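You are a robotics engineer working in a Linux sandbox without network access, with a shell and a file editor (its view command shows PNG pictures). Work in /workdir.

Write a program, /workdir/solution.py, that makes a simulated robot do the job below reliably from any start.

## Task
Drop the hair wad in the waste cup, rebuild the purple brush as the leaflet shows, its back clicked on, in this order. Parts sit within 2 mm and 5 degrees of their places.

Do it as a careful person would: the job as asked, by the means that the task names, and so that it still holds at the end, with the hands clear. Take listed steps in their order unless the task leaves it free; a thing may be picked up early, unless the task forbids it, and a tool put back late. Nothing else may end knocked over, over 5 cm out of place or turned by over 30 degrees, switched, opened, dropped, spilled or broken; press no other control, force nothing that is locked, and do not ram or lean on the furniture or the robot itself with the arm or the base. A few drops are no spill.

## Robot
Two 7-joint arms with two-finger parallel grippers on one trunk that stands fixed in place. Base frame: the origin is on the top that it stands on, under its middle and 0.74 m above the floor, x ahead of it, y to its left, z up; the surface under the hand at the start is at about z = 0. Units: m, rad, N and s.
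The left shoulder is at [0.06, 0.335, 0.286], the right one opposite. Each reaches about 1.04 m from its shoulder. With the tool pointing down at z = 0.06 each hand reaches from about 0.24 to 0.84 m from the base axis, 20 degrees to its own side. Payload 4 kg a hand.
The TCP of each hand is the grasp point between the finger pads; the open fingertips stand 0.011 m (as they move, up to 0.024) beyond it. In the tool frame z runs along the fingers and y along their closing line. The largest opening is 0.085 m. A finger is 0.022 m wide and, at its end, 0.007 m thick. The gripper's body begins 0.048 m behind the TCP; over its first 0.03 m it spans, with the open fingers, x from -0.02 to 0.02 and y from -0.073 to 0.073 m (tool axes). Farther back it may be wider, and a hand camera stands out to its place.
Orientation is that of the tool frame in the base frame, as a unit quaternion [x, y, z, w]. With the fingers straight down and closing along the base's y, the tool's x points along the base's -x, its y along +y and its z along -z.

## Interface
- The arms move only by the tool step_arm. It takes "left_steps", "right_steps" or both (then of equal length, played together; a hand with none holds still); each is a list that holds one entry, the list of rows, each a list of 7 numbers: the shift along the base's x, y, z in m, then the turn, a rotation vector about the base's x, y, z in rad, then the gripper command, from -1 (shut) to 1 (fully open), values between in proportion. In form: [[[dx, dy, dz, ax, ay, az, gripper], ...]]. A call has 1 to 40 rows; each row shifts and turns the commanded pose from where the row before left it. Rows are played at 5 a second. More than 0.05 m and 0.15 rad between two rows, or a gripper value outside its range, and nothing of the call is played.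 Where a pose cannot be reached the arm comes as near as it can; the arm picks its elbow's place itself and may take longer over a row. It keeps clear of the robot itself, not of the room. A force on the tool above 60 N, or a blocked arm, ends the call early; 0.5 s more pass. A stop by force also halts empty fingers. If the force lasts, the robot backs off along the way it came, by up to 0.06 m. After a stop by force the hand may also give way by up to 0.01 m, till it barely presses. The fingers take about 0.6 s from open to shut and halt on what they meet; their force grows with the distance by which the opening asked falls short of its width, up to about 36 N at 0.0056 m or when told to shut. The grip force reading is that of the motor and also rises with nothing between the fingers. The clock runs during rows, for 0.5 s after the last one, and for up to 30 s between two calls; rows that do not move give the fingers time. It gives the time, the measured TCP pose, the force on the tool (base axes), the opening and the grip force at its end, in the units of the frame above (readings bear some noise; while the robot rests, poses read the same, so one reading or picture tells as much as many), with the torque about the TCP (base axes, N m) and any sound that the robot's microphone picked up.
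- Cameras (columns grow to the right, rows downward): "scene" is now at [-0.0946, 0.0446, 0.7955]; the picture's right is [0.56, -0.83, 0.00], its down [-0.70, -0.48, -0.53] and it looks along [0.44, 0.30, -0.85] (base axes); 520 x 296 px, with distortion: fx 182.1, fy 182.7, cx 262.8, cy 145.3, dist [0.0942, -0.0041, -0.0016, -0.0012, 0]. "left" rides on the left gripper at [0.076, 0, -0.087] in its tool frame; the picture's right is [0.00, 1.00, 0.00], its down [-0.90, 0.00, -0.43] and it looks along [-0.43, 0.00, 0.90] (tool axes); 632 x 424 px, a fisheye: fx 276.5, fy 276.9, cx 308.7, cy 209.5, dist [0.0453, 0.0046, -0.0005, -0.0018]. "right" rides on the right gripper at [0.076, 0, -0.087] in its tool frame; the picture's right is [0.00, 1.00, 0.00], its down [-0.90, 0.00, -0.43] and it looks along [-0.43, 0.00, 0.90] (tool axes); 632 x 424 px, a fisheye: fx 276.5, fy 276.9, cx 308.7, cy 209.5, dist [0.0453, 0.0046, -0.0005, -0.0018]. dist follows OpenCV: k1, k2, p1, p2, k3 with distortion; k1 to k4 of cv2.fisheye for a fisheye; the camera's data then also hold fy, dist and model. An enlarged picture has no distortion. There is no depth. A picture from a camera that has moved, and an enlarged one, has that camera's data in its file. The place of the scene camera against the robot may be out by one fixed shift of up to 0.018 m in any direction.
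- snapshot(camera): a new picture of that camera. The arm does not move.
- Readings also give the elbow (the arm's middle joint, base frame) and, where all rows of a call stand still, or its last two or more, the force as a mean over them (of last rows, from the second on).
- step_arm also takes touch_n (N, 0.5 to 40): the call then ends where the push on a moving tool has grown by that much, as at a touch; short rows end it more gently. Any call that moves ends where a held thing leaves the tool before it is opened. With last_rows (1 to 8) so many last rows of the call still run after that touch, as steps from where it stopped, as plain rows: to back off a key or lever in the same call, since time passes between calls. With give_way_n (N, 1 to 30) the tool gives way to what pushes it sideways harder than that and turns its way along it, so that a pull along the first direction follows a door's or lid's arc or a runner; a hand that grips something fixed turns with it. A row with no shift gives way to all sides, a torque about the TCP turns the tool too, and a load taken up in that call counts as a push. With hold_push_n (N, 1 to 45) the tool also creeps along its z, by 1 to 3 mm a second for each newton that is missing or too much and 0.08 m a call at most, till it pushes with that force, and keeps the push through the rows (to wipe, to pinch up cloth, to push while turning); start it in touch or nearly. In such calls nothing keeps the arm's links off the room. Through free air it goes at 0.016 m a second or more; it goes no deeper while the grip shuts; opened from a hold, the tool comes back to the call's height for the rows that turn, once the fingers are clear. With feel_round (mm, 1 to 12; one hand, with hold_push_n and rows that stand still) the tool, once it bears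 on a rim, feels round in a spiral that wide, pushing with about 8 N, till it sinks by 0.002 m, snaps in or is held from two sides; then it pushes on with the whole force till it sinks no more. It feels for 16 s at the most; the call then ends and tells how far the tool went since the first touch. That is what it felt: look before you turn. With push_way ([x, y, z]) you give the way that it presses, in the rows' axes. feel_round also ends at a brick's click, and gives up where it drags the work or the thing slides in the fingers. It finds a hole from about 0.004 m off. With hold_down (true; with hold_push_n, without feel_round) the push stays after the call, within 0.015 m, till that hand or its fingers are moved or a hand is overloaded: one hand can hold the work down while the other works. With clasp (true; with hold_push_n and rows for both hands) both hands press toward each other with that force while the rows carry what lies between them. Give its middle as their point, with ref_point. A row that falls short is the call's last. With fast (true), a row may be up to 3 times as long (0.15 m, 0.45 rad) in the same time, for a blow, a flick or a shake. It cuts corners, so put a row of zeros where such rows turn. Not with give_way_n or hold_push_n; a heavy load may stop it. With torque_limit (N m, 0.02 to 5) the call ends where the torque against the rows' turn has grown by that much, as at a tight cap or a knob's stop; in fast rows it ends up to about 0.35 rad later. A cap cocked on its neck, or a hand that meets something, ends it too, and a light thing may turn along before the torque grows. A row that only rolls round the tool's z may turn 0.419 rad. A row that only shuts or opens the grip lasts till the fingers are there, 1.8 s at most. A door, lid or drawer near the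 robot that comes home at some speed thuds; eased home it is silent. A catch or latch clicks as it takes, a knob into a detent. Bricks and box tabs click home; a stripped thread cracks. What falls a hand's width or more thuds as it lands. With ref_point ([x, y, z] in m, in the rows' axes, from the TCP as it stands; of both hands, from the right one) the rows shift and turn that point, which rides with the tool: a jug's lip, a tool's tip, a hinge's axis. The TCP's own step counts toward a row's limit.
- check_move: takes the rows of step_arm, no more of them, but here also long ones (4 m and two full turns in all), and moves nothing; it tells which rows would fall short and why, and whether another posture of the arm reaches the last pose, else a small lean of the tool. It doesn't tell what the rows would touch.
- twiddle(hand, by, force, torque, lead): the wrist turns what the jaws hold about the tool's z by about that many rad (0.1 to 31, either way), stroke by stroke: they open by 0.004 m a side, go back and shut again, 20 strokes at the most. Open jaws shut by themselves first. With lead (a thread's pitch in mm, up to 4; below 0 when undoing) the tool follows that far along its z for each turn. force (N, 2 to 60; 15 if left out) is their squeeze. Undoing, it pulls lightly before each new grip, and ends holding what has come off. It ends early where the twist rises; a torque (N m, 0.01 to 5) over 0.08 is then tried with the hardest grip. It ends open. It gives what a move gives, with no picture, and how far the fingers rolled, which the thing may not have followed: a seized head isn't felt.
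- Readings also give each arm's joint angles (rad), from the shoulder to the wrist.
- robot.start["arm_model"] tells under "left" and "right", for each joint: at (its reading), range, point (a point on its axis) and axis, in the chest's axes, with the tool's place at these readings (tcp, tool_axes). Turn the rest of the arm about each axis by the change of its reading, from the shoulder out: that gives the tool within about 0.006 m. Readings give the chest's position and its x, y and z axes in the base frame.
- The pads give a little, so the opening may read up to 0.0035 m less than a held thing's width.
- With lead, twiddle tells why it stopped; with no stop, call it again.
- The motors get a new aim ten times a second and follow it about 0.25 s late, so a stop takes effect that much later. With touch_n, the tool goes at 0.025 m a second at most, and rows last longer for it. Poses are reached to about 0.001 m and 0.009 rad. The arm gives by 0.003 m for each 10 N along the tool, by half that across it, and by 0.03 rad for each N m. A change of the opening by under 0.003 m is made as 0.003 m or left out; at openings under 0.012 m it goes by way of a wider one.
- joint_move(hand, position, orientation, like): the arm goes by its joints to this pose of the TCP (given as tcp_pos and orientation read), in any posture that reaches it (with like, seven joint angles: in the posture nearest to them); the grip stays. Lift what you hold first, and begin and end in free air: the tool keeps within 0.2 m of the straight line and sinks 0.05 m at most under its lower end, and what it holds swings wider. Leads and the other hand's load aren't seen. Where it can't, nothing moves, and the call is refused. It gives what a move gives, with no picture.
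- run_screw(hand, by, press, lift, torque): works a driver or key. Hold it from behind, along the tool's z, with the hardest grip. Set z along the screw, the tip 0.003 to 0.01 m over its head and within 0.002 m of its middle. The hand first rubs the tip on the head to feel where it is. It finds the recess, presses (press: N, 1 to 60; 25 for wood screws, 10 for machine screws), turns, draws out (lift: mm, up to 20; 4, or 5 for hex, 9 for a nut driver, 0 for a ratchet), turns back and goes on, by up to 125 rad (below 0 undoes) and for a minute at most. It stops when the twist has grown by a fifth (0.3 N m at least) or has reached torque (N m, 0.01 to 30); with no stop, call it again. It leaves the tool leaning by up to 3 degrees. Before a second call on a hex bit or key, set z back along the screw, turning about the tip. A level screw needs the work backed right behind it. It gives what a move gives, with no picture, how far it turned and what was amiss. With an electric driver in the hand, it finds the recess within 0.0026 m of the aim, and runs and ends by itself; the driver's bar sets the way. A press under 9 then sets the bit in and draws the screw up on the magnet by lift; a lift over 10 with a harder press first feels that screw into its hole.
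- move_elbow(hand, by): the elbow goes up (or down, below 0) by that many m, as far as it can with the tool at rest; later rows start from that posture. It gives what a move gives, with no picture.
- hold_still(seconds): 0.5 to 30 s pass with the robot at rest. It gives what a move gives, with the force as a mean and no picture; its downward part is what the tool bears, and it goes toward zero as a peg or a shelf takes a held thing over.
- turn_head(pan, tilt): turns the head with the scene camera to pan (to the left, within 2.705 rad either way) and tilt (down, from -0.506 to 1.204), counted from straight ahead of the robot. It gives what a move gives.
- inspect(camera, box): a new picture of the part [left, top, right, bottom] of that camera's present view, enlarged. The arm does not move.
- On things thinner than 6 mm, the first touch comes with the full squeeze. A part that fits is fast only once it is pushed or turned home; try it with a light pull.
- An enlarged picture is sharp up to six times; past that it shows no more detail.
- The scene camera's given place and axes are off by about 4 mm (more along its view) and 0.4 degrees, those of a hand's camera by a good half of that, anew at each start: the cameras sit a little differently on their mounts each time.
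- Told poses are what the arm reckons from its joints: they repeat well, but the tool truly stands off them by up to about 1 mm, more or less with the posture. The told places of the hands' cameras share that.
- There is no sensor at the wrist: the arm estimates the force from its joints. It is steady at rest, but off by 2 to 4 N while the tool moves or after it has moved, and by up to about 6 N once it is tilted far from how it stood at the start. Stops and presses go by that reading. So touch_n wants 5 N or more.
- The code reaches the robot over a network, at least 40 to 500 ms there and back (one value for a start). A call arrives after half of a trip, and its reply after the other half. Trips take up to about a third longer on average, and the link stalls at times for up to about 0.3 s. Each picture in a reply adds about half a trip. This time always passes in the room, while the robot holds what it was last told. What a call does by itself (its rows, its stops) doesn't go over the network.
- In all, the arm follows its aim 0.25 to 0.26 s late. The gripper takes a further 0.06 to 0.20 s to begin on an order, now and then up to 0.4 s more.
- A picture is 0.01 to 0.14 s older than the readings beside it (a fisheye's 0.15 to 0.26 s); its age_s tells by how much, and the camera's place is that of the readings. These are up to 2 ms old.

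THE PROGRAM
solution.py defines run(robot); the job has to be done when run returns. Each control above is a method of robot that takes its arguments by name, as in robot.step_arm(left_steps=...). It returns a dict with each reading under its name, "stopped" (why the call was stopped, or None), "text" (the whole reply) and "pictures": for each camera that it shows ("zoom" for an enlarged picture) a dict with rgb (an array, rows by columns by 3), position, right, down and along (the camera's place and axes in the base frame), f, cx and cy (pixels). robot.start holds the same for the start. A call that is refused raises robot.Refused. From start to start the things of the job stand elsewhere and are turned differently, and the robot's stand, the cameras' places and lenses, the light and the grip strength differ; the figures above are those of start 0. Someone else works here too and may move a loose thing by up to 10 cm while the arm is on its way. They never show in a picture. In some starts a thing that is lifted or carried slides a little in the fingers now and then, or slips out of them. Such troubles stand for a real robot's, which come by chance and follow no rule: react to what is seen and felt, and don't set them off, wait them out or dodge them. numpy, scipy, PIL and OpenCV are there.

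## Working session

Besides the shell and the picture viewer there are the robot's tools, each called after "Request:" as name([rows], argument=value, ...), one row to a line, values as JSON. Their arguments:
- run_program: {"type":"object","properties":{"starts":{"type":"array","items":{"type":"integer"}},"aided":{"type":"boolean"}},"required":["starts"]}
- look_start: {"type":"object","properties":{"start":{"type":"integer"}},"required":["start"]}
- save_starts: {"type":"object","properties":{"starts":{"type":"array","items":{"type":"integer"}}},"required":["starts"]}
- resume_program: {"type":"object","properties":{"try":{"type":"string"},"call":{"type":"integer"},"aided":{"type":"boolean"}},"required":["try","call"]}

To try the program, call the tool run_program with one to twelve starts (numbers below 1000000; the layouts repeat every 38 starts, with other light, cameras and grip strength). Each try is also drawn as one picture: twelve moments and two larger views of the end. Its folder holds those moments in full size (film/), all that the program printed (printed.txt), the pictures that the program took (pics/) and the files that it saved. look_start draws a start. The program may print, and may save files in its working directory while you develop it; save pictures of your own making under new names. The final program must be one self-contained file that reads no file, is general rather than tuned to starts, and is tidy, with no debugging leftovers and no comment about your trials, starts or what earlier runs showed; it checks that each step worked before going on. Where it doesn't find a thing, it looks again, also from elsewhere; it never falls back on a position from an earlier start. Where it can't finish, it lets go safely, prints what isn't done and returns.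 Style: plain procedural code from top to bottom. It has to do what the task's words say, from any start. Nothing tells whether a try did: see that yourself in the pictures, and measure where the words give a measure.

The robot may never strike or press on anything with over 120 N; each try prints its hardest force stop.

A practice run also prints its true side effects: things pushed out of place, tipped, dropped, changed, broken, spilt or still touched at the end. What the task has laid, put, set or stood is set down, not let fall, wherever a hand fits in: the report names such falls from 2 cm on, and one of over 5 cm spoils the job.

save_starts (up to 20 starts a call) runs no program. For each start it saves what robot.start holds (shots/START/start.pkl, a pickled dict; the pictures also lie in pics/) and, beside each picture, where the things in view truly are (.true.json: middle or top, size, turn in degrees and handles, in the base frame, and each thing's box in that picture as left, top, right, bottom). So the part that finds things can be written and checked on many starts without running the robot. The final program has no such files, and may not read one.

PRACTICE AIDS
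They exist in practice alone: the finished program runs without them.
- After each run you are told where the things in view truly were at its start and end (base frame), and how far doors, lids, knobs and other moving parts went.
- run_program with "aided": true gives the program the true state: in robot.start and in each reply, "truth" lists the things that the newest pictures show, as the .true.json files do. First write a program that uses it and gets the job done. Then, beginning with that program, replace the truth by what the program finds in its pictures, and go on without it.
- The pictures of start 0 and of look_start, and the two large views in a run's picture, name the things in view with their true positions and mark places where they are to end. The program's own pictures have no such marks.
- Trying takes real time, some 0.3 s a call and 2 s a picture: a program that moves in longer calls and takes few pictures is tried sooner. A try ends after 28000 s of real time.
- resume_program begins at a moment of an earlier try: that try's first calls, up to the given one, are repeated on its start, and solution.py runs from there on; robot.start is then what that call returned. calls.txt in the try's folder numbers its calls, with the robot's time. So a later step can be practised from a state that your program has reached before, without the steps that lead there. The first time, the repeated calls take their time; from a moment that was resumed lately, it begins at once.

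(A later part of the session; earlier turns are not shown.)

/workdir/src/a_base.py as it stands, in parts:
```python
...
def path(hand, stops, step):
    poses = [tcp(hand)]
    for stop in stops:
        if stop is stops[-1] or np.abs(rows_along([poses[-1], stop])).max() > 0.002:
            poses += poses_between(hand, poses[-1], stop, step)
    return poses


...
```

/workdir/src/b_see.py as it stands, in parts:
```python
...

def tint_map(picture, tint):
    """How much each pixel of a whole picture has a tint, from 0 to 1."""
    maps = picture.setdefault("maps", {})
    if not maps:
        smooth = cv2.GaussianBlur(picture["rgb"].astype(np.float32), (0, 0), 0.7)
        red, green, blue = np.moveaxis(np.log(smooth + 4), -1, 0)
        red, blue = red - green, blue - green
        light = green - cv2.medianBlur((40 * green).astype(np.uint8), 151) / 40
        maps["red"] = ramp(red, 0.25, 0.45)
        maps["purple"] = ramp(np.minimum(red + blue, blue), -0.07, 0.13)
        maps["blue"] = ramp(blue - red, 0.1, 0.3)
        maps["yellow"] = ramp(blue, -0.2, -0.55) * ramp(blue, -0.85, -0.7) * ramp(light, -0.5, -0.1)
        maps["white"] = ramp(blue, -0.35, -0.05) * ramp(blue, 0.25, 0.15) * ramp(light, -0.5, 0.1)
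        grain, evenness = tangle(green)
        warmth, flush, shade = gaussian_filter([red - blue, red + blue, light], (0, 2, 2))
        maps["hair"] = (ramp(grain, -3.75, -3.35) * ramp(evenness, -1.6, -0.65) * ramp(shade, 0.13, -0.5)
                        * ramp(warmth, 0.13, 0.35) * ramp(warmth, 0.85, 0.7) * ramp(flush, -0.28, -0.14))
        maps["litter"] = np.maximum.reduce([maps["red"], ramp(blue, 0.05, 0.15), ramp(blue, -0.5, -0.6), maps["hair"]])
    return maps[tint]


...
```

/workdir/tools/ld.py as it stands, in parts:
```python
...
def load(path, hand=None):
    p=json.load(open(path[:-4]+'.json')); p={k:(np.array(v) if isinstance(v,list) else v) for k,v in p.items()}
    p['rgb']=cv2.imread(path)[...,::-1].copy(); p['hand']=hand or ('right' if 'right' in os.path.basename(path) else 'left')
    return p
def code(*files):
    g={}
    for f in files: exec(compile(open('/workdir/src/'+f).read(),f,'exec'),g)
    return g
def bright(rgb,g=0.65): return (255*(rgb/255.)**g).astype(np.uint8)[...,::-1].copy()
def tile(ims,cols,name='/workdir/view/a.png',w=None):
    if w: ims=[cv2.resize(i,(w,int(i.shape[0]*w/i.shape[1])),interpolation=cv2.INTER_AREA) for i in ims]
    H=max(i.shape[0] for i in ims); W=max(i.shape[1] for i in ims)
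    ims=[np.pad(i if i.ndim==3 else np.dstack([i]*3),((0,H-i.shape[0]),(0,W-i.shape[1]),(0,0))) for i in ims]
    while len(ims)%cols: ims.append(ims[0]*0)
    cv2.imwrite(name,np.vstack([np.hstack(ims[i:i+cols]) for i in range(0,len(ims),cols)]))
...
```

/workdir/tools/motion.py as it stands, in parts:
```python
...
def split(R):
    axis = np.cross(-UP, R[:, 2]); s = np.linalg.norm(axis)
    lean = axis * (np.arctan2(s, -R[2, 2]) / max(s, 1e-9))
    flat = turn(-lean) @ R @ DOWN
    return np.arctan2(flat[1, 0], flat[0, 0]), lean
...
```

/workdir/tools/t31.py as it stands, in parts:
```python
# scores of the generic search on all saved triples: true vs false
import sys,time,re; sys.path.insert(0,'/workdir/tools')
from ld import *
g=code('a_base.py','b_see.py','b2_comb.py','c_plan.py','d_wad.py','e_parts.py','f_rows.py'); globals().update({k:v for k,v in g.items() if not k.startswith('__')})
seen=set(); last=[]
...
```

Request:
run_program(starts=[76,78,79,83,84,88,90,95,96,102,109,113])

```text
start 76: the program ran to its end; ended at 652 s after 402 calls; force stops 0; side effects: none; picture: runs/042_start76/film.png
truly, at the start (base frame, m): hair wad middle [0.373, 0.615, 0.051], turned 0.0 degrees; waste cup top [0.33, 0.723, 0.016], turned -90.0 degrees; red brush cushion middle [0.198, 0.26, 0.02], turned 165.0 degrees; pin row middle [0.352, 0.505, 0.027], turned 0.0 degrees; pin row middle [0.352, 0.463, 0.027], turned 0.0 degrees; pin row middle [0.352, 0.421, 0.027], turned 0.0 degrees; pin row middle [0.352, 0.379, 0.027], turned 0.0 degrees; pin row middle [0.352, 0.337, 0.027], turned 0.0 degrees; pin row middle [0.352, 0.295, 0.027], turned 0.0 degrees; pin row middle [0.352, 0.253, 0.027], turned 0.0 degrees; pin row middle [0.352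, 0.211, 0.027], turned 0.0 degrees; pin row middle [0.352, 0.169, 0.027], turned 0.0 degrees; pin row middle [0.352, 0.127, 0.027], turned 0.0 degrees; purple brush back middle [0.211, 0.145, 0.019], turned -118.0 degrees; purple brush handle middle [0.245, 0.405, 0.043], turned -90.0 degrees; brush leaflet middle [0.578, 0.422, 0.133], turned -91.0 degrees
truly, at the end (base frame, m): red brush cushion middle [0.245, 0.469, 0.04], turned -90.0 degrees; pin row middle [0.225, 0.469, 0.032], turned 90.0 degrees; pin row middle [0.23, 0.469, 0.032], turned 90.0 degrees; pin row middle [0.234, 0.469, 0.032], turned 90.0 degrees; pin row middle [0.238, 0.469, 0.032], turned 90.0 degrees; pin row middle [0.242, 0.469, 0.032], turned 90.0 degrees; pin row middle [0.247, 0.469, 0.032], turned 90.0 degrees; pin row middle [0.251, 0.47, 0.032], turned 90.0 degrees; pin row middle [0.255, 0.469, 0.032], turned 91.0 degrees; pin row middle [0.26, 0.469, 0.032], turned 90.0 degrees; pin row middle [0.264, 0.469, 0.032], turned 90.0 degrees; purple brush back middle [0.245, 0.469, 0.047], turned 90.0 degrees; hairbrush middle [0.301, 0.614, 0.029], turned 0.0 degrees; brush board middle [0.3, 0.425, 0.023], turned -90.0 degrees; purple brush handle middle [0.245, 0.405, 0.043], turned -90.0 degrees; brush leaflet middle [0.578, 0.422, 0.133], turned -91.0 degrees
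Done.

start 78: the program ran to its end; ended at 804 s after 472 calls; force stops 0; side effects: none; picture: runs/042_start78/film.png
truly, at the start (base frame, m): hair wad middle [0.423, 0.665, 0.051], turned 0.0 degrees; waste cup top [0.38, 0.773, 0.016], turned -90.0 degrees; red brush cushion middle [0.389, 0.09, 0.014], turned 91.0 degrees; pin row middle [0.402, 0.555, 0.027], turned 0.0 degrees; pin row middle [0.402, 0.513, 0.027], turned 0.0 degrees; pin row middle [0.402, 0.471, 0.027], turned 0.0 degrees; pin row middle [0.402, 0.429, 0.027], turned 0.0 degrees; pin row middle [0.402, 0.387, 0.027], turned 0.0 degrees; pin row middle [0.402, 0.345, 0.027], turned 0.0 degrees; pin row middle [0.402, 0.303, 0.027], turned 0.0 degrees; pin row middle [0.402, 0.261, 0.027], turned 0.0 degrees; pin row middle [0.402, 0.219, 0.027], turned 0.0 degrees; pin row middle [0.402, 0.177, 0.027], turned 0.0 degrees; purple brush back middle [0.275, 0.144, 0.019], turned -92.0 degrees; purple brush handle middle [0.295, 0.455, 0.043], turned -90.0 degrees; yellow t-shirt middle [0.203, -0.085, 0.035], its own corners (two of the hem, then the upper outer ends) [[0.123, -0.079, 0.002], [0.202, -0.059, 0.001], [0.221, -0.183, 0.001], [0.143, -0.012, 0.003]], the middle of its top edge [0.296, -0.137, 0.002], 18% lying open
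truly, at the end (base frame, m): red brush cushion middle [0.295, 0.52, 0.04], turned -90.0 degrees; pin row middle [0.276, 0.52, 0.032], turned 90.0 degrees; pin row middle [0.281, 0.52, 0.032], turned 90.0 degrees; pin row middle [0.285, 0.52, 0.032], turned 90.0 degrees; pin row middle [0.289, 0.52, 0.032], turned 90.0 degrees; pin row middle [0.293, 0.52, 0.032], turned 90.0 degrees; pin row middle [0.298, 0.52, 0.032], turned 90.0 degrees; pin row middle [0.301, 0.52, 0.032], turned 90.0 degrees; pin row middle [0.306, 0.521, 0.032], turned 90.0 degrees; pin row middle [0.31, 0.52, 0.032], turned 90.0 degrees; purple brush back middle [0.295, 0.52, 0.047], turned 90.0 degrees; hairbrush middle [0.351, 0.666, 0.029], turned 0.0 degrees; purple brush handle middle [0.295, 0.456, 0.043], turned -90.0 degrees; brush board middle [0.35, 0.475, 0.023], turned -90.0 degrees; brush leaflet middle [0.598, 0.564, 0.133], turned -87.0 degrees; yellow t-shirt middle [0.203, -0.085, 0.035], its own corners (two of the hem, then the upper outer ends) [[0.123, -0.079, 0.002], [0.202, -0.059, 0.001], [0.221, -0.183, 0.001], [0.143, -0.012, 0.003]], the middle of its top edge [0.296, -0.137, 0.002], 18% lying open
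bin_wad: stopped in row 25 (left hand): the held thing left the tool; the commanded pose is now the measured one
bin_wad: stopped in row 13 (left hand): the held thing left the tool; the commanded pose is now the measured one
Done.

start 79: the program ran to its end; ended at 724 s after 437 calls; force stops 0; side effects: none; picture: runs/042_start79/film.png
truly, at the start (base frame, m): hair wad middle [0.423, 0.665, 0.051], turned 0.0 degrees; red brush cushion middle [0.242, 0.293, 0.02], turned 136.0 degrees; pin row middle [0.402, 0.555, 0.027], turned 0.0 degrees; pin row middle [0.402, 0.513, 0.027], turned 0.0 degrees; pin row middle [0.402, 0.471, 0.027], turned 0.0 degrees; pin row middle [0.402, 0.429, 0.027], turned 0.0 degrees; pin row middle [0.402, 0.387, 0.027], turned 0.0 degrees; pin row middle [0.402, 0.345, 0.027], turned 0.0 degrees; pin row middle [0.402, 0.303, 0.027], turned 0.0 degrees; pin row middle [0.402, 0.261, 0.027], turned 0.0 degrees; pin row middle [0.402, 0.219, 0.027], turned 0.0 degrees; pin row middle [0.402, 0.177, 0.027], turned 0.0 degrees; purple brush back middle [0.203, 0.145, 0.015], turned 0.0 degrees; purple brush handle middle [0.295, 0.455, 0.043], turned -90.0 degrees; brush board middle [0.35, 0.475, 0.023], turned -90.0 degrees; yellow t-shirt middle [0.203, -0.085, 0.035], its own corners (two of the hem, then the upper outer ends) [[0.123, -0.079, 0.002], [0.202, -0.059, 0.001], [0.221, -0.183, 0.001], [0.143, -0.012, 0.003]], the middle of its top edge [0.296, -0.137, 0.002], 18% lying open
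truly, at the end (base frame, m): red brush cushion middle [0.296, 0.519, 0.04], turned -90.0 degrees; pin row middle [0.277, 0.519, 0.032], turned 90.0 degrees; pin row middle [0.281, 0.519, 0.032], turned 90.0 degrees; pin row middle [0.285, 0.519, 0.032], turned 90.0 degrees; pin row middle [0.289, 0.519, 0.032], turned 90.0 degrees; pin row middle [0.293, 0.519, 0.032], turned 90.0 degrees; pin row middle [0.298, 0.519, 0.032], turned 90.0 degrees; pin row middle [0.302, 0.519, 0.032], turned 90.0 degrees; purple brush back middle [0.295, 0.519, 0.047], turned -90.0 degrees; hairbrush middle [0.349, 0.666, 0.029], turned 1.0 degrees; purple brush handle middle [0.295, 0.455, 0.043], turned -90.0 degrees; brush board middle [0.35, 0.475, 0.023], turned -90.0 degrees; brush leaflet middle [0.638, 0.462, 0.133], turned -92.0 degrees; yellow t-shirt middle [0.203, -0.085, 0.035], its own corners (two of the hem, then the upper outer ends) [[0.123, -0.079, 0.002], [0.202, -0.059, 0.001], [0.221, -0.183, 0.001], [0.143, -0.012, 0.003]], the middle of its top edge [0.296, -0.137, 0.002], 18% lying open
Done.

start 83: the program ran to its end; ended at 663 s after 446 calls; force stops 0; side effects: none; picture: runs/042_start83/film.png
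truly, at the start (base frame, m): hair wad middle [0.373, 0.615, 0.051], turned 0.0 degrees; waste cup top [0.33, 0.723, 0.016], turned -90.0 degrees; red brush cushion middle [0.189, 0.249, 0.02], turned -128.0 degrees; pin row middle [0.352, 0.505, 0.027], turned 0.0 degrees; pin row middle [0.352, 0.463, 0.027], turned 0.0 degrees; pin row middle [0.352, 0.421, 0.027], turned 0.0 degrees; pin row middle [0.352, 0.379, 0.027], turned 0.0 degrees; pin row middle [0.352, 0.337, 0.027], turned 0.0 degrees; pin row middle [0.352, 0.295, 0.027], turned 0.0 degrees; pin row middle [0.352, 0.253, 0.027], turned 0.0 degrees; pin row middle [0.352, 0.211, 0.027], turned 0.0 degrees; pin row middle [0.352, 0.169, 0.027], turned 0.0 degrees; pin row middle [0.352, 0.127, 0.027], turned 0.0 degrees; purple brush back middle [0.202, 0.057, 0.015], turned -79.0 degrees; brush leaflet middle [0.563, 0.469, 0.133], turned -88.0 degrees; hairbrush middle [0.3, 0.615, 0.029], turned 0.0 degrees
truly, at the end (base frame, m): red brush cushion middle [0.245, 0.469, 0.04], turned 90.0 degrees; pin row middle [0.225, 0.469, 0.032], turned 91.0 degrees; pin row middle [0.23, 0.469, 0.032], turned 91.0 degrees; pin row middle [0.234, 0.469, 0.032], turned 90.0 degrees; pin row middle [0.238, 0.469, 0.032], turned 90.0 degrees; pin row middle [0.243, 0.469, 0.032], turned 91.0 degrees; pin row middle [0.247, 0.469, 0.032], turned 91.0 degrees; pin row middle [0.251, 0.47, 0.032], turned 90.0 degrees; pin row middle [0.256, 0.469, 0.032], turned 90.0 degrees; pin row middle [0.26, 0.47, 0.032], turned 90.0 degrees; pin row middle [0.264, 0.469, 0.032], turned 90.0 degrees; purple brush back middle [0.245, 0.47, 0.047], turned 90.0 degrees; hairbrush middle [0.3, 0.615, 0.029], turned 0.0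 degrees; brush leaflet middle [0.563, 0.469, 0.133], turned -88.0 degrees; brush board middle [0.3, 0.425, 0.023], turned -90.0 degrees; purple brush handle middle [0.245, 0.405, 0.043], turned -90.0 degrees
Done.

start 84: the program ran to its end; ended at 993 s after 544 calls; force stops 0; side effects: none; picture: runs/042_start84/film.png
truly, at the start (base frame, m): hair wad middle [0.373, 0.615, 0.051], turned 0.0 degrees; waste cup top [0.33, 0.723, 0.016], turned -90.0 degrees; red brush cushion middle [0.221, 0.234, 0.02], turned 67.0 degrees; pin row middle [0.352, 0.505, 0.027], turned 0.0 degrees; pin row middle [0.352, 0.463, 0.027], turned 0.0 degrees; pin row middle [0.352, 0.421, 0.027], turned 0.0 degrees; pin row middle [0.352, 0.379, 0.027], turned 0.0 degrees; pin row middle [0.352, 0.337, 0.027], turned 0.0 degrees; pin row middle [0.352, 0.295, 0.027], turned 0.0 degrees; pin row middle [0.352, 0.253, 0.027], turned 0.0 degrees; pin row middle [0.352, 0.211, 0.027], turned 0.0 degrees; pin row middle [0.352, 0.169, 0.027], turned 0.0 degrees; pin row middle [0.352, 0.127, 0.027], turned 0.0 degrees; purple brush back middle [0.192, 0.109, 0.019], turned -167.0 degrees; hairbrush middle [0.3, 0.615, 0.029], turned 0.0 degrees; waste cup middle [0.33, 0.723, 0.042], turned -90.0 degrees
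truly, at the end (base frame, m): red brush cushion middle [0.245, 0.469, 0.04], turned 90.0 degrees; pin row middle [0.226, 0.469, 0.032], turned 90.0 degrees; pin row middle [0.23, 0.469, 0.032], turned 90.0 degrees; pin row middle [0.235, 0.47, 0.032], turned 90.0 degrees; pin row middle [0.239, 0.469, 0.032], turned 90.0 degrees; pin row middle [0.243, 0.469, 0.032], turned 90.0 degrees; pin row middle [0.247, 0.469, 0.032], turned 90.0 degrees; pin row middle [0.252, 0.469, 0.032], turned 90.0 degrees; pin row middle [0.256, 0.469, 0.032], turned 90.0 degrees; purple brush back middle [0.245, 0.469, 0.047], turned 90.0 degrees; hairbrush middle [0.301, 0.616, 0.029], turned -1.0 degrees; brush board middle [0.3, 0.425, 0.023], turned -90.0 degrees; purple brush handle middle [0.245, 0.405, 0.043], turned -90.0 degrees; yellow t-shirt middle [0.153, -0.135, 0.035], its own corners (two of the hem, then the upper outer ends) [[0.073, -0.129, 0.002], [0.152, -0.109, 0.001], [0.171, -0.233, 0.001], [0.093, -0.062, 0.003]], the middle of its top edge [0.246, -0.187, 0.002], 18% lying open; brush leaflet middle [0.595, 0.317, 0.133], turned -89.0 degrees
fit_row: the row slipped out
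fit_back: stopped in row 7 (left hand): the held thing left the tool; the commanded pose is now the measured one
Done.

start 88: the program ran to its end; ended at 919 s after 542 calls; force stops 0; side effects: none; picture: runs/042_start88/film.png
truly, at the start (base frame, m): hair wad middle [0.373, 0.615, 0.051], turned 0.0 degrees; waste cup top [0.33, 0.723, 0.016], turned -90.0 degrees; red brush cushion middle [0.249, 0.259, 0.02], turned 79.0 degrees; pin row middle [0.352, 0.505, 0.027], turned 0.0 degrees; pin row middle [0.352, 0.463, 0.027], turned 0.0 degrees; pin row middle [0.352, 0.421, 0.027], turned 0.0 degrees; pin row middle [0.352, 0.379, 0.027], turned 0.0 degrees; pin row middle [0.352, 0.337, 0.027], turned 0.0 degrees; pin row middle [0.352, 0.295, 0.027], turned 0.0 degrees; pin row middle [0.352, 0.253, 0.027], turned 0.0 degrees; pin row middle [0.352, 0.211, 0.027], turned 0.0 degrees; pin row middle [0.352, 0.169, 0.027], turned 0.0 degrees; pin row middle [0.352, 0.127, 0.027], turned 0.0 degrees; purple brush back middle [0.207, 0.1, 0.019], turned -51.0 degrees; hairbrush middle [0.3, 0.615, 0.029], turned 0.0 degrees; waste cup middle [0.33, 0.723, 0.042], turned -90.0 degrees
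truly, at the end (base frame, m): waste cup top [0.33, 0.723, 0.016], turned -90.0 degrees; red brush cushion middle [0.246, 0.47, 0.04], turned 90.0 degrees; pin row middle [0.226, 0.469, 0.032], turned 90.0 degrees; pin row middle [0.231, 0.469, 0.032], turned 90.0 degrees; pin row middle [0.235, 0.469, 0.032], turned 90.0 degrees; pin row middle [0.239, 0.47, 0.032], turned 90.0 degrees; pin row middle [0.243, 0.469, 0.032], turned 90.0 degrees; pin row middle [0.248, 0.47, 0.032], turned 90.0 degrees; pin row middle [0.252, 0.47, 0.032], turned 90.0 degrees; pin row middle [0.256, 0.47, 0.032], turned 90.0 degrees; pin row middle [0.261, 0.47, 0.032], turned 90.0 degrees; pin row middle [0.265, 0.47, 0.032], turned 90.0 degrees; purple brush back middle [0.245, 0.47, 0.047], turned 90.0 degrees; hairbrush middle [0.3, 0.616, 0.029], turned 0.0 degrees; waste cup middle [0.33, 0.723, 0.042], turned -90.0 degrees; brush board middle [0.3, 0.425, 0.023], turned -90.0 degrees
fit_row: the row slipped out
fit_row: the row did not come up
Done.

start 90: the program ran to its end; ended at 641 s after 413 calls; force stops 0; side effects: none; picture: runs/042_start90/film.png
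truly, at the start (base frame, m): hair wad middle [0.373, 0.615, 0.051], turned 0.0 degrees; waste cup top [0.33, 0.723, 0.016], turned -90.0 degrees; red brush cushion middle [0.172, 0.245, 0.018], turned 6.0 degrees; pin row middle [0.352, 0.505, 0.027], turned 0.0 degrees; pin row middle [0.352, 0.463, 0.027], turned 0.0 degrees; pin row middle [0.352, 0.421, 0.027], turned 0.0 degrees; pin row middle [0.352, 0.379, 0.027], turned 0.0 degrees; pin row middle [0.352, 0.337, 0.027], turned 0.0 degrees; pin row middle [0.352, 0.295, 0.027], turned 0.0 degrees; pin row middle [0.352, 0.253, 0.027], turned 0.0 degrees; pin row middle [0.352, 0.211, 0.027], turned 0.0 degrees; pin row middle [0.352, 0.169, 0.027], turned 0.0 degrees; pin row middle [0.352, 0.127, 0.027], turned 0.0 degrees; purple brush back middle [0.191, 0.114, 0.019], turned -172.0 degrees; yellow t-shirt middle [0.153, -0.135, 0.035], its own corners (two of the hem, then the upper outer ends) [[0.073, -0.129, 0.002], [0.152, -0.109, 0.001], [0.171, -0.233, 0.001], [0.093, -0.062, 0.003]], the middle of its top edge [0.246, -0.187, 0.002], 18% lying open; hairbrush middle [0.3, 0.615, 0.029], turned 0.0 degrees
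truly, at the end (base frame, m): red brush cushion middle [0.245, 0.47, 0.04], turned -90.0 degrees; pin row middle [0.225, 0.47, 0.032], turned 90.0 degrees; pin row middle [0.23, 0.47, 0.032], turned 90.0 degrees; pin row middle [0.234, 0.47, 0.032], turned 90.0 degrees; pin row middle [0.238, 0.47, 0.032], turned 90.0 degrees; pin row middle [0.242, 0.47, 0.032], turned 90.0 degrees; pin row middle [0.247, 0.47, 0.032], turned 90.0 degrees; pin row middle [0.251, 0.47, 0.032], turned 90.0 degrees; pin row middle [0.256, 0.471, 0.032], turned 90.0 degrees; purple brush back middle [0.245, 0.47, 0.047], turned -90.0 degrees; hairbrush middle [0.301, 0.613, 0.029], turned 0.0 degrees; brush board middle [0.3, 0.425, 0.023], turned -90.0 degrees; purple brush handle middle [0.245, 0.405, 0.043], turned -90.0 degrees; yellow t-shirt middle [0.153, -0.135, 0.035], its own corners (two of the hem, then the upper outer ends) [[0.073, -0.129, 0.002], [0.152, -0.109, 0.001], [0.171, -0.233, 0.001], [0.093, -0.062, 0.003]], the middle of its top edge [0.246, -0.187, 0.002], 18% lying open; brush leaflet middle [0.579, 0.38, 0.133], turned -87.0 degrees
Done.

start 95: the program ran to its end; ended at 571 s after 369 calls; force stops 0; side effects: none; picture: runs/042_start95/film.png
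truly, at the start (base frame, m): hair wad middle [0.373, 0.615, 0.051], turned 0.0 degrees; waste cup top [0.33, 0.723, 0.016], turned -90.0 degrees; red brush cushion middle [0.262, 0.026, 0.01], turned -107.0 degrees; pin row middle [0.352, 0.505, 0.027], turned 0.0 degrees; pin row middle [0.352, 0.463, 0.027], turned 0.0 degrees; pin row middle [0.352, 0.421, 0.027], turned 0.0 degrees; pin row middle [0.352, 0.379, 0.027], turned 0.0 degrees; pin row middle [0.352, 0.337, 0.027], turned 0.0 degrees; pin row middle [0.352, 0.295, 0.027], turned 0.0 degrees; pin row middle [0.352, 0.253, 0.027], turned 0.0 degrees; pin row middle [0.352, 0.211, 0.027], turned 0.0 degrees; pin row middle [0.352, 0.169, 0.027], turned 0.0 degrees; pin row middle [0.352, 0.127, 0.027], turned 0.0 degrees; purple brush back middle [0.241, 0.166, 0.019], turned 60.0 degrees; hairbrush middle [0.3, 0.615, 0.029], turned 0.0 degrees; purple brush handle middle [0.245, 0.405, 0.043], turned -90.0 degrees
truly, at the end (base frame, m): red brush cushion middle [0.245, 0.47, 0.04], turned -90.0 degrees; pin row middle [0.226, 0.47, 0.032], turned 90.0 degrees; pin row middle [0.23, 0.47, 0.032], turned 90.0 degrees; pin row middle [0.235, 0.471, 0.032], turned 90.0 degrees; pin row middle [0.239, 0.47, 0.032], turned 90.0 degrees; pin row middle [0.243, 0.471, 0.032], turned 90.0 degrees; pin row middle [0.247, 0.471, 0.032], turned 90.0 degrees; pin row middle [0.252, 0.47, 0.032], turned 90.0 degrees; pin row middle [0.256, 0.471, 0.032], turned 90.0 degrees; pin row middle [0.26, 0.47, 0.032], turned 90.0 degrees; pin row middle [0.264, 0.471, 0.032], turned 90.0 degrees; purple brush back middle [0.245, 0.47, 0.047], turned -90.0 degrees; hairbrush middle [0.301, 0.614, 0.029], turned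 0.0 degrees; brush board middle [0.3, 0.425, 0.023], turned -90.0 degrees; purple brush handle middle [0.245, 0.406, 0.043], turned -90.0 degrees; yellow t-shirt middle [0.153, -0.135, 0.035], its own corners (two of the hem, then the upper outer ends) [[0.073, -0.129, 0.002], [0.152, -0.109, 0.001], [0.171, -0.233, 0.001], [0.093, -0.062, 0.003]], the middle of its top edge [0.246, -0.187, 0.002], 18% lying open
Done.

start 96: the program ran to its end; ended at 612 s after 413 calls; force stops 0; side effects: none; picture: runs/042_start96/film.png
truly, at the start (base frame, m): hair wad middle [0.373, 0.615, 0.051], turned 0.0 degrees; waste cup top [0.33, 0.723, 0.016], turned -90.0 degrees; red brush cushion middle [0.245, 0.249, 0.02], turned -4.0 degrees; pin row middle [0.352, 0.505, 0.027], turned 0.0 degrees; pin row middle [0.352, 0.463, 0.027], turned 0.0 degrees; pin row middle [0.352, 0.421, 0.027], turned 0.0 degrees; pin row middle [0.352, 0.379, 0.027], turned 0.0 degrees; pin row middle [0.352, 0.337, 0.027], turned 0.0 degrees; pin row middle [0.352, 0.295, 0.027], turned 0.0 degrees; pin row middle [0.352, 0.253, 0.027], turned 0.0 degrees; pin row middle [0.352, 0.211, 0.027], turned 0.0 degrees; pin row middle [0.352, 0.169, 0.027], turned 0.0 degrees; pin row middle [0.352, 0.127, 0.027], turned 0.0 degrees; purple brush back middle [0.214, 0.098, 0.019], turned 96.0 degrees; purple brush handle middle [0.245, 0.405, 0.043], turned -90.0 degrees; brush board middle [0.3, 0.425, 0.023], turned -90.0 degrees
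truly, at the end (base frame, m): red brush cushion middle [0.245, 0.47, 0.04], turned 90.0 degrees; pin row middle [0.225, 0.47, 0.032], turned 90.0 degrees; pin row middle [0.23, 0.47, 0.032], turned 90.0 degrees; pin row middle [0.234, 0.47, 0.032], turned 90.0 degrees; pin row middle [0.238, 0.47, 0.032], turned 90.0 degrees; pin row middle [0.243, 0.47, 0.032], turned 90.0 degrees; pin row middle [0.247, 0.47, 0.032], turned 90.0 degrees; pin row middle [0.251, 0.47, 0.032], turned 90.0 degrees; pin row middle [0.256, 0.47, 0.032], turned 90.0 degrees; pin row middle [0.26, 0.47, 0.032], turned 90.0 degrees; pin row middle [0.264, 0.47, 0.032], turned 90.0 degrees; purple brush back middle [0.245, 0.47, 0.047], turned -90.0 degrees; hairbrush middle [0.301, 0.616, 0.029], turned 0.0 degrees; brush board middle [0.3, 0.425, 0.023], turned -90.0 degrees; brush leaflet middle [0.557, 0.436, 0.133], turned -87.0 degrees; purple brush handle middle [0.245, 0.405, 0.043], turned -90.0 degrees
Done.

start 102: the program ran to its end; ended at 719 s after 412 calls; force stops 0; side effects: none; picture: runs/042_start102/film.png
truly, at the start (base frame, m): hair wad middle [0.423, 0.665, 0.051], turned 0.0 degrees; waste cup top [0.38, 0.773, 0.016], turned -90.0 degrees; red brush cushion middle [0.303, 0.302, 0.02], turned 71.0 degrees; pin row middle [0.402, 0.555, 0.027], turned 0.0 degrees; pin row middle [0.402, 0.513, 0.027], turned 0.0 degrees; pin row middle [0.402, 0.471, 0.027], turned 0.0 degrees; pin row middle [0.402, 0.429, 0.027], turned 0.0 degrees; pin row middle [0.402, 0.387, 0.027], turned 0.0 degrees; pin row middle [0.402, 0.345, 0.027], turned 0.0 degrees; pin row middle [0.402, 0.303, 0.027], turned 0.0 degrees; pin row middle [0.402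, 0.261, 0.027], turned 0.0 degrees; pin row middle [0.402, 0.219, 0.027], turned 0.0 degrees; pin row middle [0.402, 0.177, 0.027], turned 0.0 degrees; purple brush back middle [0.219, 0.141, 0.015], turned -173.0 degrees; brush leaflet middle [0.594, 0.509, 0.133], turned -87.0 degrees; hairbrush middle [0.35, 0.665, 0.029], turned 0.0 degrees
truly, at the end (base frame, m): red brush cushion middle [0.295, 0.52, 0.04], turned 90.0 degrees; pin row middle [0.276, 0.52, 0.032], turned 90.0 degrees; pin row middle [0.281, 0.519, 0.032], turned 90.0 degrees; pin row middle [0.285, 0.52, 0.032], turned 90.0 degrees; pin row middle [0.289, 0.52, 0.032], turned 90.0 degrees; pin row middle [0.293, 0.519, 0.032], turned 90.0 degrees; pin row middle [0.298, 0.52, 0.032], turned 90.0 degrees; pin row middle [0.302, 0.52, 0.032], turned 90.0 degrees; pin row middle [0.306, 0.52, 0.032], turned 90.0 degrees; pin row middle [0.311, 0.52, 0.032], turned 90.0 degrees; pin row middle [0.315, 0.519, 0.032], turned 90.0 degrees; purple brush back middle [0.295, 0.52, 0.047], turned -90.0 degrees; hairbrush middle [0.351, 0.664, 0.029], turned 0.0 degrees; purple brush handle middle [0.295, 0.456, 0.043], turned -90.0 degrees; brush board middle [0.35, 0.475, 0.023], turned -90.0 degrees; brush leaflet middle [0.594, 0.509, 0.133], turned -87.0 degrees
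fit_row: the row slipped out
Done.

start 109: the program ran to its end; ended at 689 s after 443 calls; force stops 0; side effects: none; picture: runs/042_start109/film.png
truly, at the start (base frame, m): hair wad middle [0.373, 0.615, 0.051], turned 0.0 degrees; waste cup top [0.33, 0.723, 0.016], turned -90.0 degrees; red brush cushion middle [0.162, 0.227, 0.016], turned 171.0 degrees; pin row middle [0.352, 0.505, 0.027], turned 0.0 degrees; pin row middle [0.352, 0.463, 0.027], turned 0.0 degrees; pin row middle [0.352, 0.421, 0.027], turned 0.0 degrees; pin row middle [0.352, 0.379, 0.027], turned 0.0 degrees; pin row middle [0.352, 0.337, 0.027], turned 0.0 degrees; pin row middle [0.352, 0.295, 0.027], turned 0.0 degrees; pin row middle [0.352, 0.253, 0.027], turned 0.0 degrees; pin row middle [0.352, 0.211, 0.027], turned 0.0 degrees; pin row middle [0.352, 0.169, 0.027], turned 0.0 degrees; pin row middle [0.352, 0.127, 0.027], turned 0.0 degrees; purple brush back middle [0.172, 0.117, 0.016], turned -52.0 degrees; purple brush handle middle [0.245, 0.405, 0.043], turned -90.0 degrees; brush board middle [0.3, 0.425, 0.023], turned -90.0 degrees
truly, at the end (base frame, m): red brush cushion middle [0.245, 0.471, 0.04], turned -90.0 degrees; pin row middle [0.226, 0.471, 0.032], turned 90.0 degrees; pin row middle [0.23, 0.471, 0.032], turned 90.0 degrees; pin row middle [0.235, 0.471, 0.032], turned 90.0 degrees; pin row middle [0.239, 0.471, 0.032], turned 90.0 degrees; pin row middle [0.243, 0.471, 0.032], turned 90.0 degrees; pin row middle [0.248, 0.471, 0.032], turned 90.0 degrees; pin row middle [0.252, 0.471, 0.032], turned 90.0 degrees; pin row middle [0.256, 0.471, 0.032], turned 90.0 degrees; purple brush back middle [0.245, 0.47, 0.047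], turned 90.0 degrees; hairbrush middle [0.3, 0.616, 0.029], turned -1.0 degrees; waste cup middle [0.33, 0.723, 0.042], turned -90.0 degrees; brush board middle [0.3, 0.425, 0.023], turned -90.0 degrees; purple brush handle middle [0.245, 0.406, 0.043], turned -90.0 degrees; yellow t-shirt middle [0.153, -0.135, 0.035], its own corners (two of the hem, then the upper outer ends) [[0.073, -0.129, 0.002], [0.152, -0.109, 0.001], [0.171, -0.233, 0.001], [0.093, -0.062, 0.003]], the middle of its top edge [0.246, -0.187, 0.002], 18% lying open; brush leaflet middle [0.563, 0.372, 0.133], turned -91.0 degrees
Done.

start 113: the program ran to its end; ended at 638 s after 408 calls; force stops 0; side effects: none; picture: runs/042_start113/film.png
truly, at the start (base frame, m): hair wad middle [0.373, 0.615, 0.051], turned 0.0 degrees; waste cup top [0.402, 0.71, 0.016], turned 91.0 degrees; red brush cushion middle [0.176, 0.207, 0.019], turned 178.0 degrees; pin row middle [0.352, 0.505, 0.027], turned 0.0 degrees; pin row middle [0.352, 0.463, 0.027], turned 0.0 degrees; pin row middle [0.352, 0.421, 0.027], turned 0.0 degrees; pin row middle [0.352, 0.379, 0.027], turned 0.0 degrees; pin row middle [0.352, 0.337, 0.027], turned 0.0 degrees; pin row middle [0.352, 0.295, 0.027], turned 0.0 degrees; pin row middle [0.352, 0.253, 0.027], turned 0.0 degrees; pin row middle [0.352, 0.211, 0.027], turned 0.0 degrees; pin row middle [0.352, 0.169, 0.027], turned 0.0 degrees; pin row middle [0.352, 0.127, 0.027], turned 0.0 degrees; purple brush back middle [0.211, 0.089, 0.019], turned -49.0 degrees; yellow t-shirt middle [0.153, -0.135, 0.035], its own corners (two of the hem, then the upper outer ends) [[0.073, -0.129, 0.002], [0.152, -0.109, 0.001], [0.171, -0.233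, 0.001], [0.093, -0.062, 0.003]], the middle of its top edge [0.246, -0.187, 0.002], 18% lying open; purple brush handle middle [0.245, 0.405, 0.043], turned -90.0 degrees
truly, at the end (base frame, m): hair wad middle [0.403, 0.718, 0.036], turned 1.0 degrees; waste cup top [0.402, 0.71, 0.016], turned 91.0 degrees; red brush cushion middle [0.245, 0.471, 0.04], turned 90.0 degrees; pin row middle [0.226, 0.471, 0.032], turned 90.0 degrees; pin row middle [0.231, 0.471, 0.032], turned 90.0 degrees; pin row middle [0.235, 0.471, 0.032], turned 90.0 degrees; pin row middle [0.239, 0.471, 0.032], turned 90.0 degrees; pin row middle [0.243, 0.471, 0.032], turned 90.0 degrees; pin row middle [0.248, 0.471, 0.032], turned 90.0 degrees; pin row middle [0.252, 0.471, 0.032], turned 90.0 degrees; pin row middle [0.256, 0.471, 0.032], turned 90.0 degrees; pin row middle [0.261, 0.471, 0.032], turned 90.0 degrees; pin row middle [0.265, 0.471, 0.032], turned 90.0 degrees; purple brush back middle [0.245, 0.47, 0.047], turned 90.0 degrees; hairbrush middle [0.301, 0.616, 0.029], turned 0.0 degrees; waste cup middle [0.402, 0.71, 0.042], turned 91.0 degrees
Done.
```

```bash
cd /workdir; cp solution.py tools/final_042.py; head -5 runs/042_start84/calls.txt | cut -c1-200; ls runs/042_start84/pics | tail -8; cat > tools/verify.py <<'E'
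# verify.py RUN : per try, the last picture of the cup before the cushion, and the last view of the rows
import sys; sys.path.insert(0,'/workdir/tools')
from ld import *
g=code('a_base.py','b_see.py'); ims=[]
for d in sorted(glob.glob(f'runs/{sys.argv[1]}_start*'),key=lambda d:int(d.split('start')[1])):
    fs=sorted(glob.glob(d+'/pics/*.png'),key=lambda f:int(os.path.basename(f).split('_')[0]))
    rows=cup=None
    for f in fs[::-1]:
        if 'zoom' in f and rows is None:
            p=load(f); r,gr,b=np.moveaxis(p['rgb'].astype(float),-1,0)
            if np.mean(r>1.6*gr+10)>0.008 and np.mean((b>1.12*gr)&(r>1.05*gr))<0.08: rows=bright(p['rgb'])
        if 'left' in f and cup is None:
            p=load(f); m=g['tint_map'](p,'blue')>0.5; m[330:]=0
            n,l,st,c=cv2.connectedComponentsWithStats(cv2.morphologyEx(m.astype(np.uint8),cv2.MORPH_OPEN,np.ones((3,3))))
            for i in range(1,n):
                if st[i,2]>105 and st[i,3]>105 and abs(c[i,0]-312)<45 and st[i,4]>3500:
                    x,y=int(st[i,0]+st[i,2]/2),int(st[i,1]+st[i,3]/2); cup=bright(p['rgb'][max(0,y-100):y+100,x-100:x+100])
    for im in cup,rows:
        im=cv2.resize(im if im is not None else np.zeros((9,9,3),np.uint8),(250,250),interpolation=cv2.INTER_AREA); cv2.putText(im,d.split('start')[1],(4,20),0,0.7,(0,255,255),2); ims.append(im)
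tile(ims,6)
E
python3 tools/verify.py 042
```

```text
1 2.3 s step_arm
2 9.3 s joint_move
3 11.8 s step_arm
4 20.6 s joint_move
5 21.8 s step_arm
569_left.json
569_left.png
571_zoom.json
571_zoom.png
577_zoom.json
577_zoom.png
586_zoom.json
586_zoom.png
```

View /workdir/view/a.png

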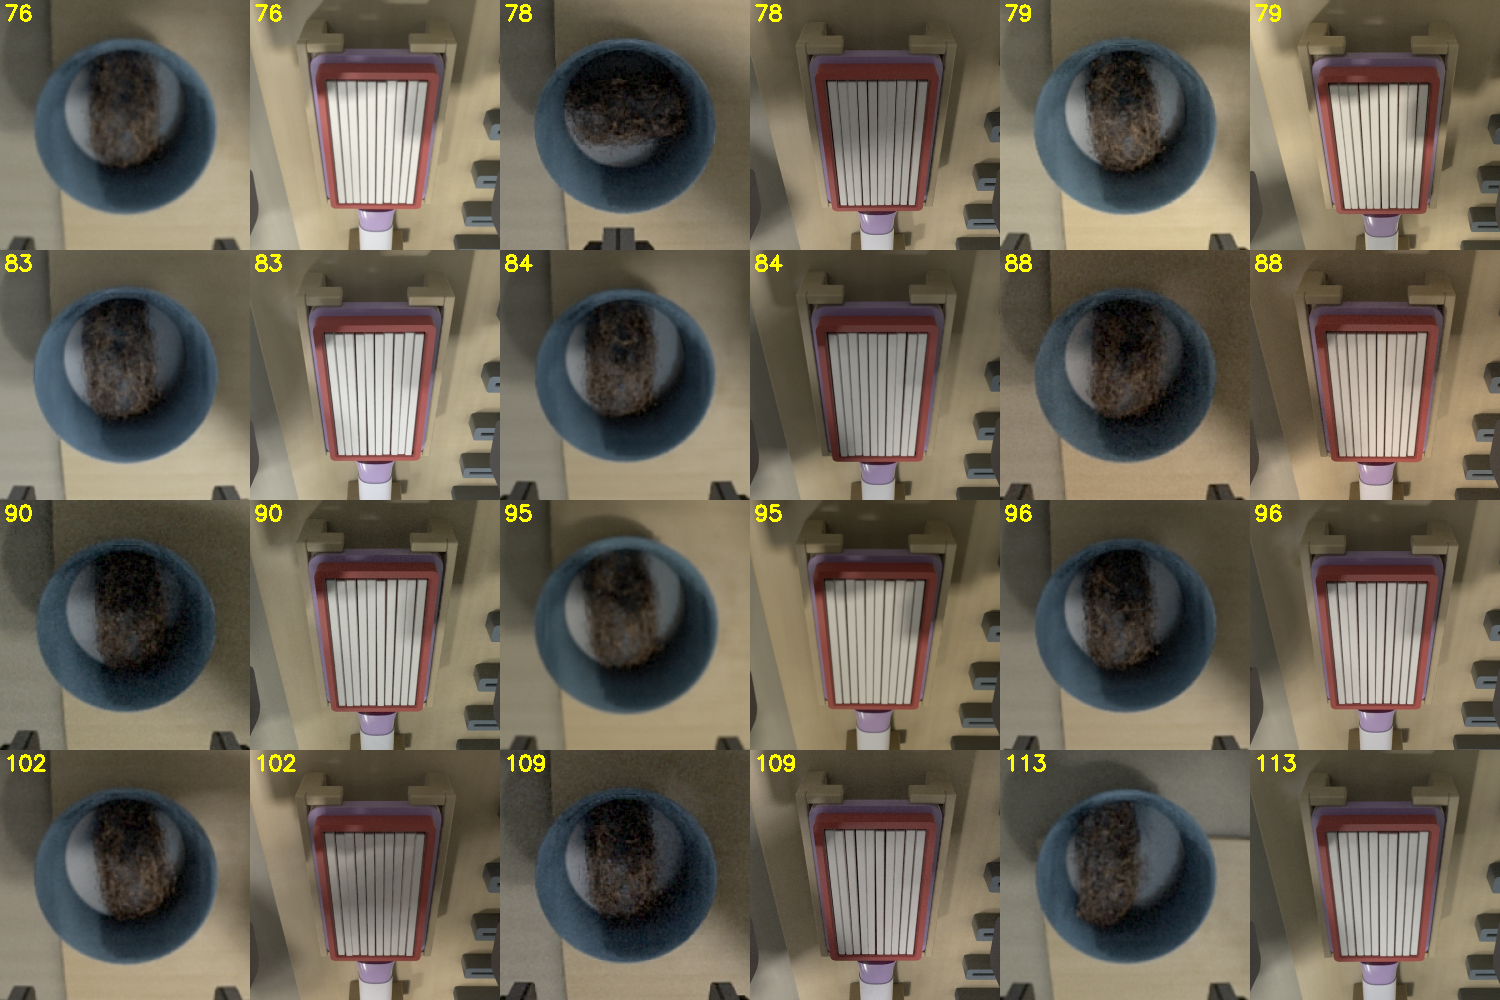

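```bash
cd /workdir; cat > tools/leaf.py <<'E'
import json,glob,sys
for n in sys.argv[1:]:
    out=set()
    for f in glob.glob(f'shots/{int(n)%38}/pics/*.true.json'):
        d=json.load(open(f))
        for t in (d if isinstance(d,list) else d.get('things',d)):
            if 'leaflet' in t['name']: out.add((tuple(t['centre']),t['yaw']))
    print(n,out,end='; ')
E
python3 tools/leaf.py 42 54 63 73 59 76 78 79 83 84 90 96 102 109; echo; for d in runs/042_*; do echo -n "$(ls $d/pics/*.png | sort -t/ -k4 -n | tail -1 | sed 's/.*_//') "; done; tools/build.sh g_main.py dev.py
```

```text
42 {((0.583, 0.478, 0.133), -89.0)}; 54 {((0.591, 0.437, 0.133), -88.0)}; 63 set(); 73 set(); 59 set(); 76 {((0.578, 0.422, 0.133), -91.0)}; 78 {((0.598, 0.564, 0.133), -87.0)}; 79 set(); 83 set(); 84 set(); 90 {((0.579, 0.38, 0.133), -87.0)}; 96 set(); 102 {((0.594, 0.509, 0.133), -87.0)}; 109 set(); 
zoom.png zoom.png zoom.png zoom.png zoom.png zoom.png zoom.png zoom.png zoom.png zoom.png zoom.png zoom.png 
```

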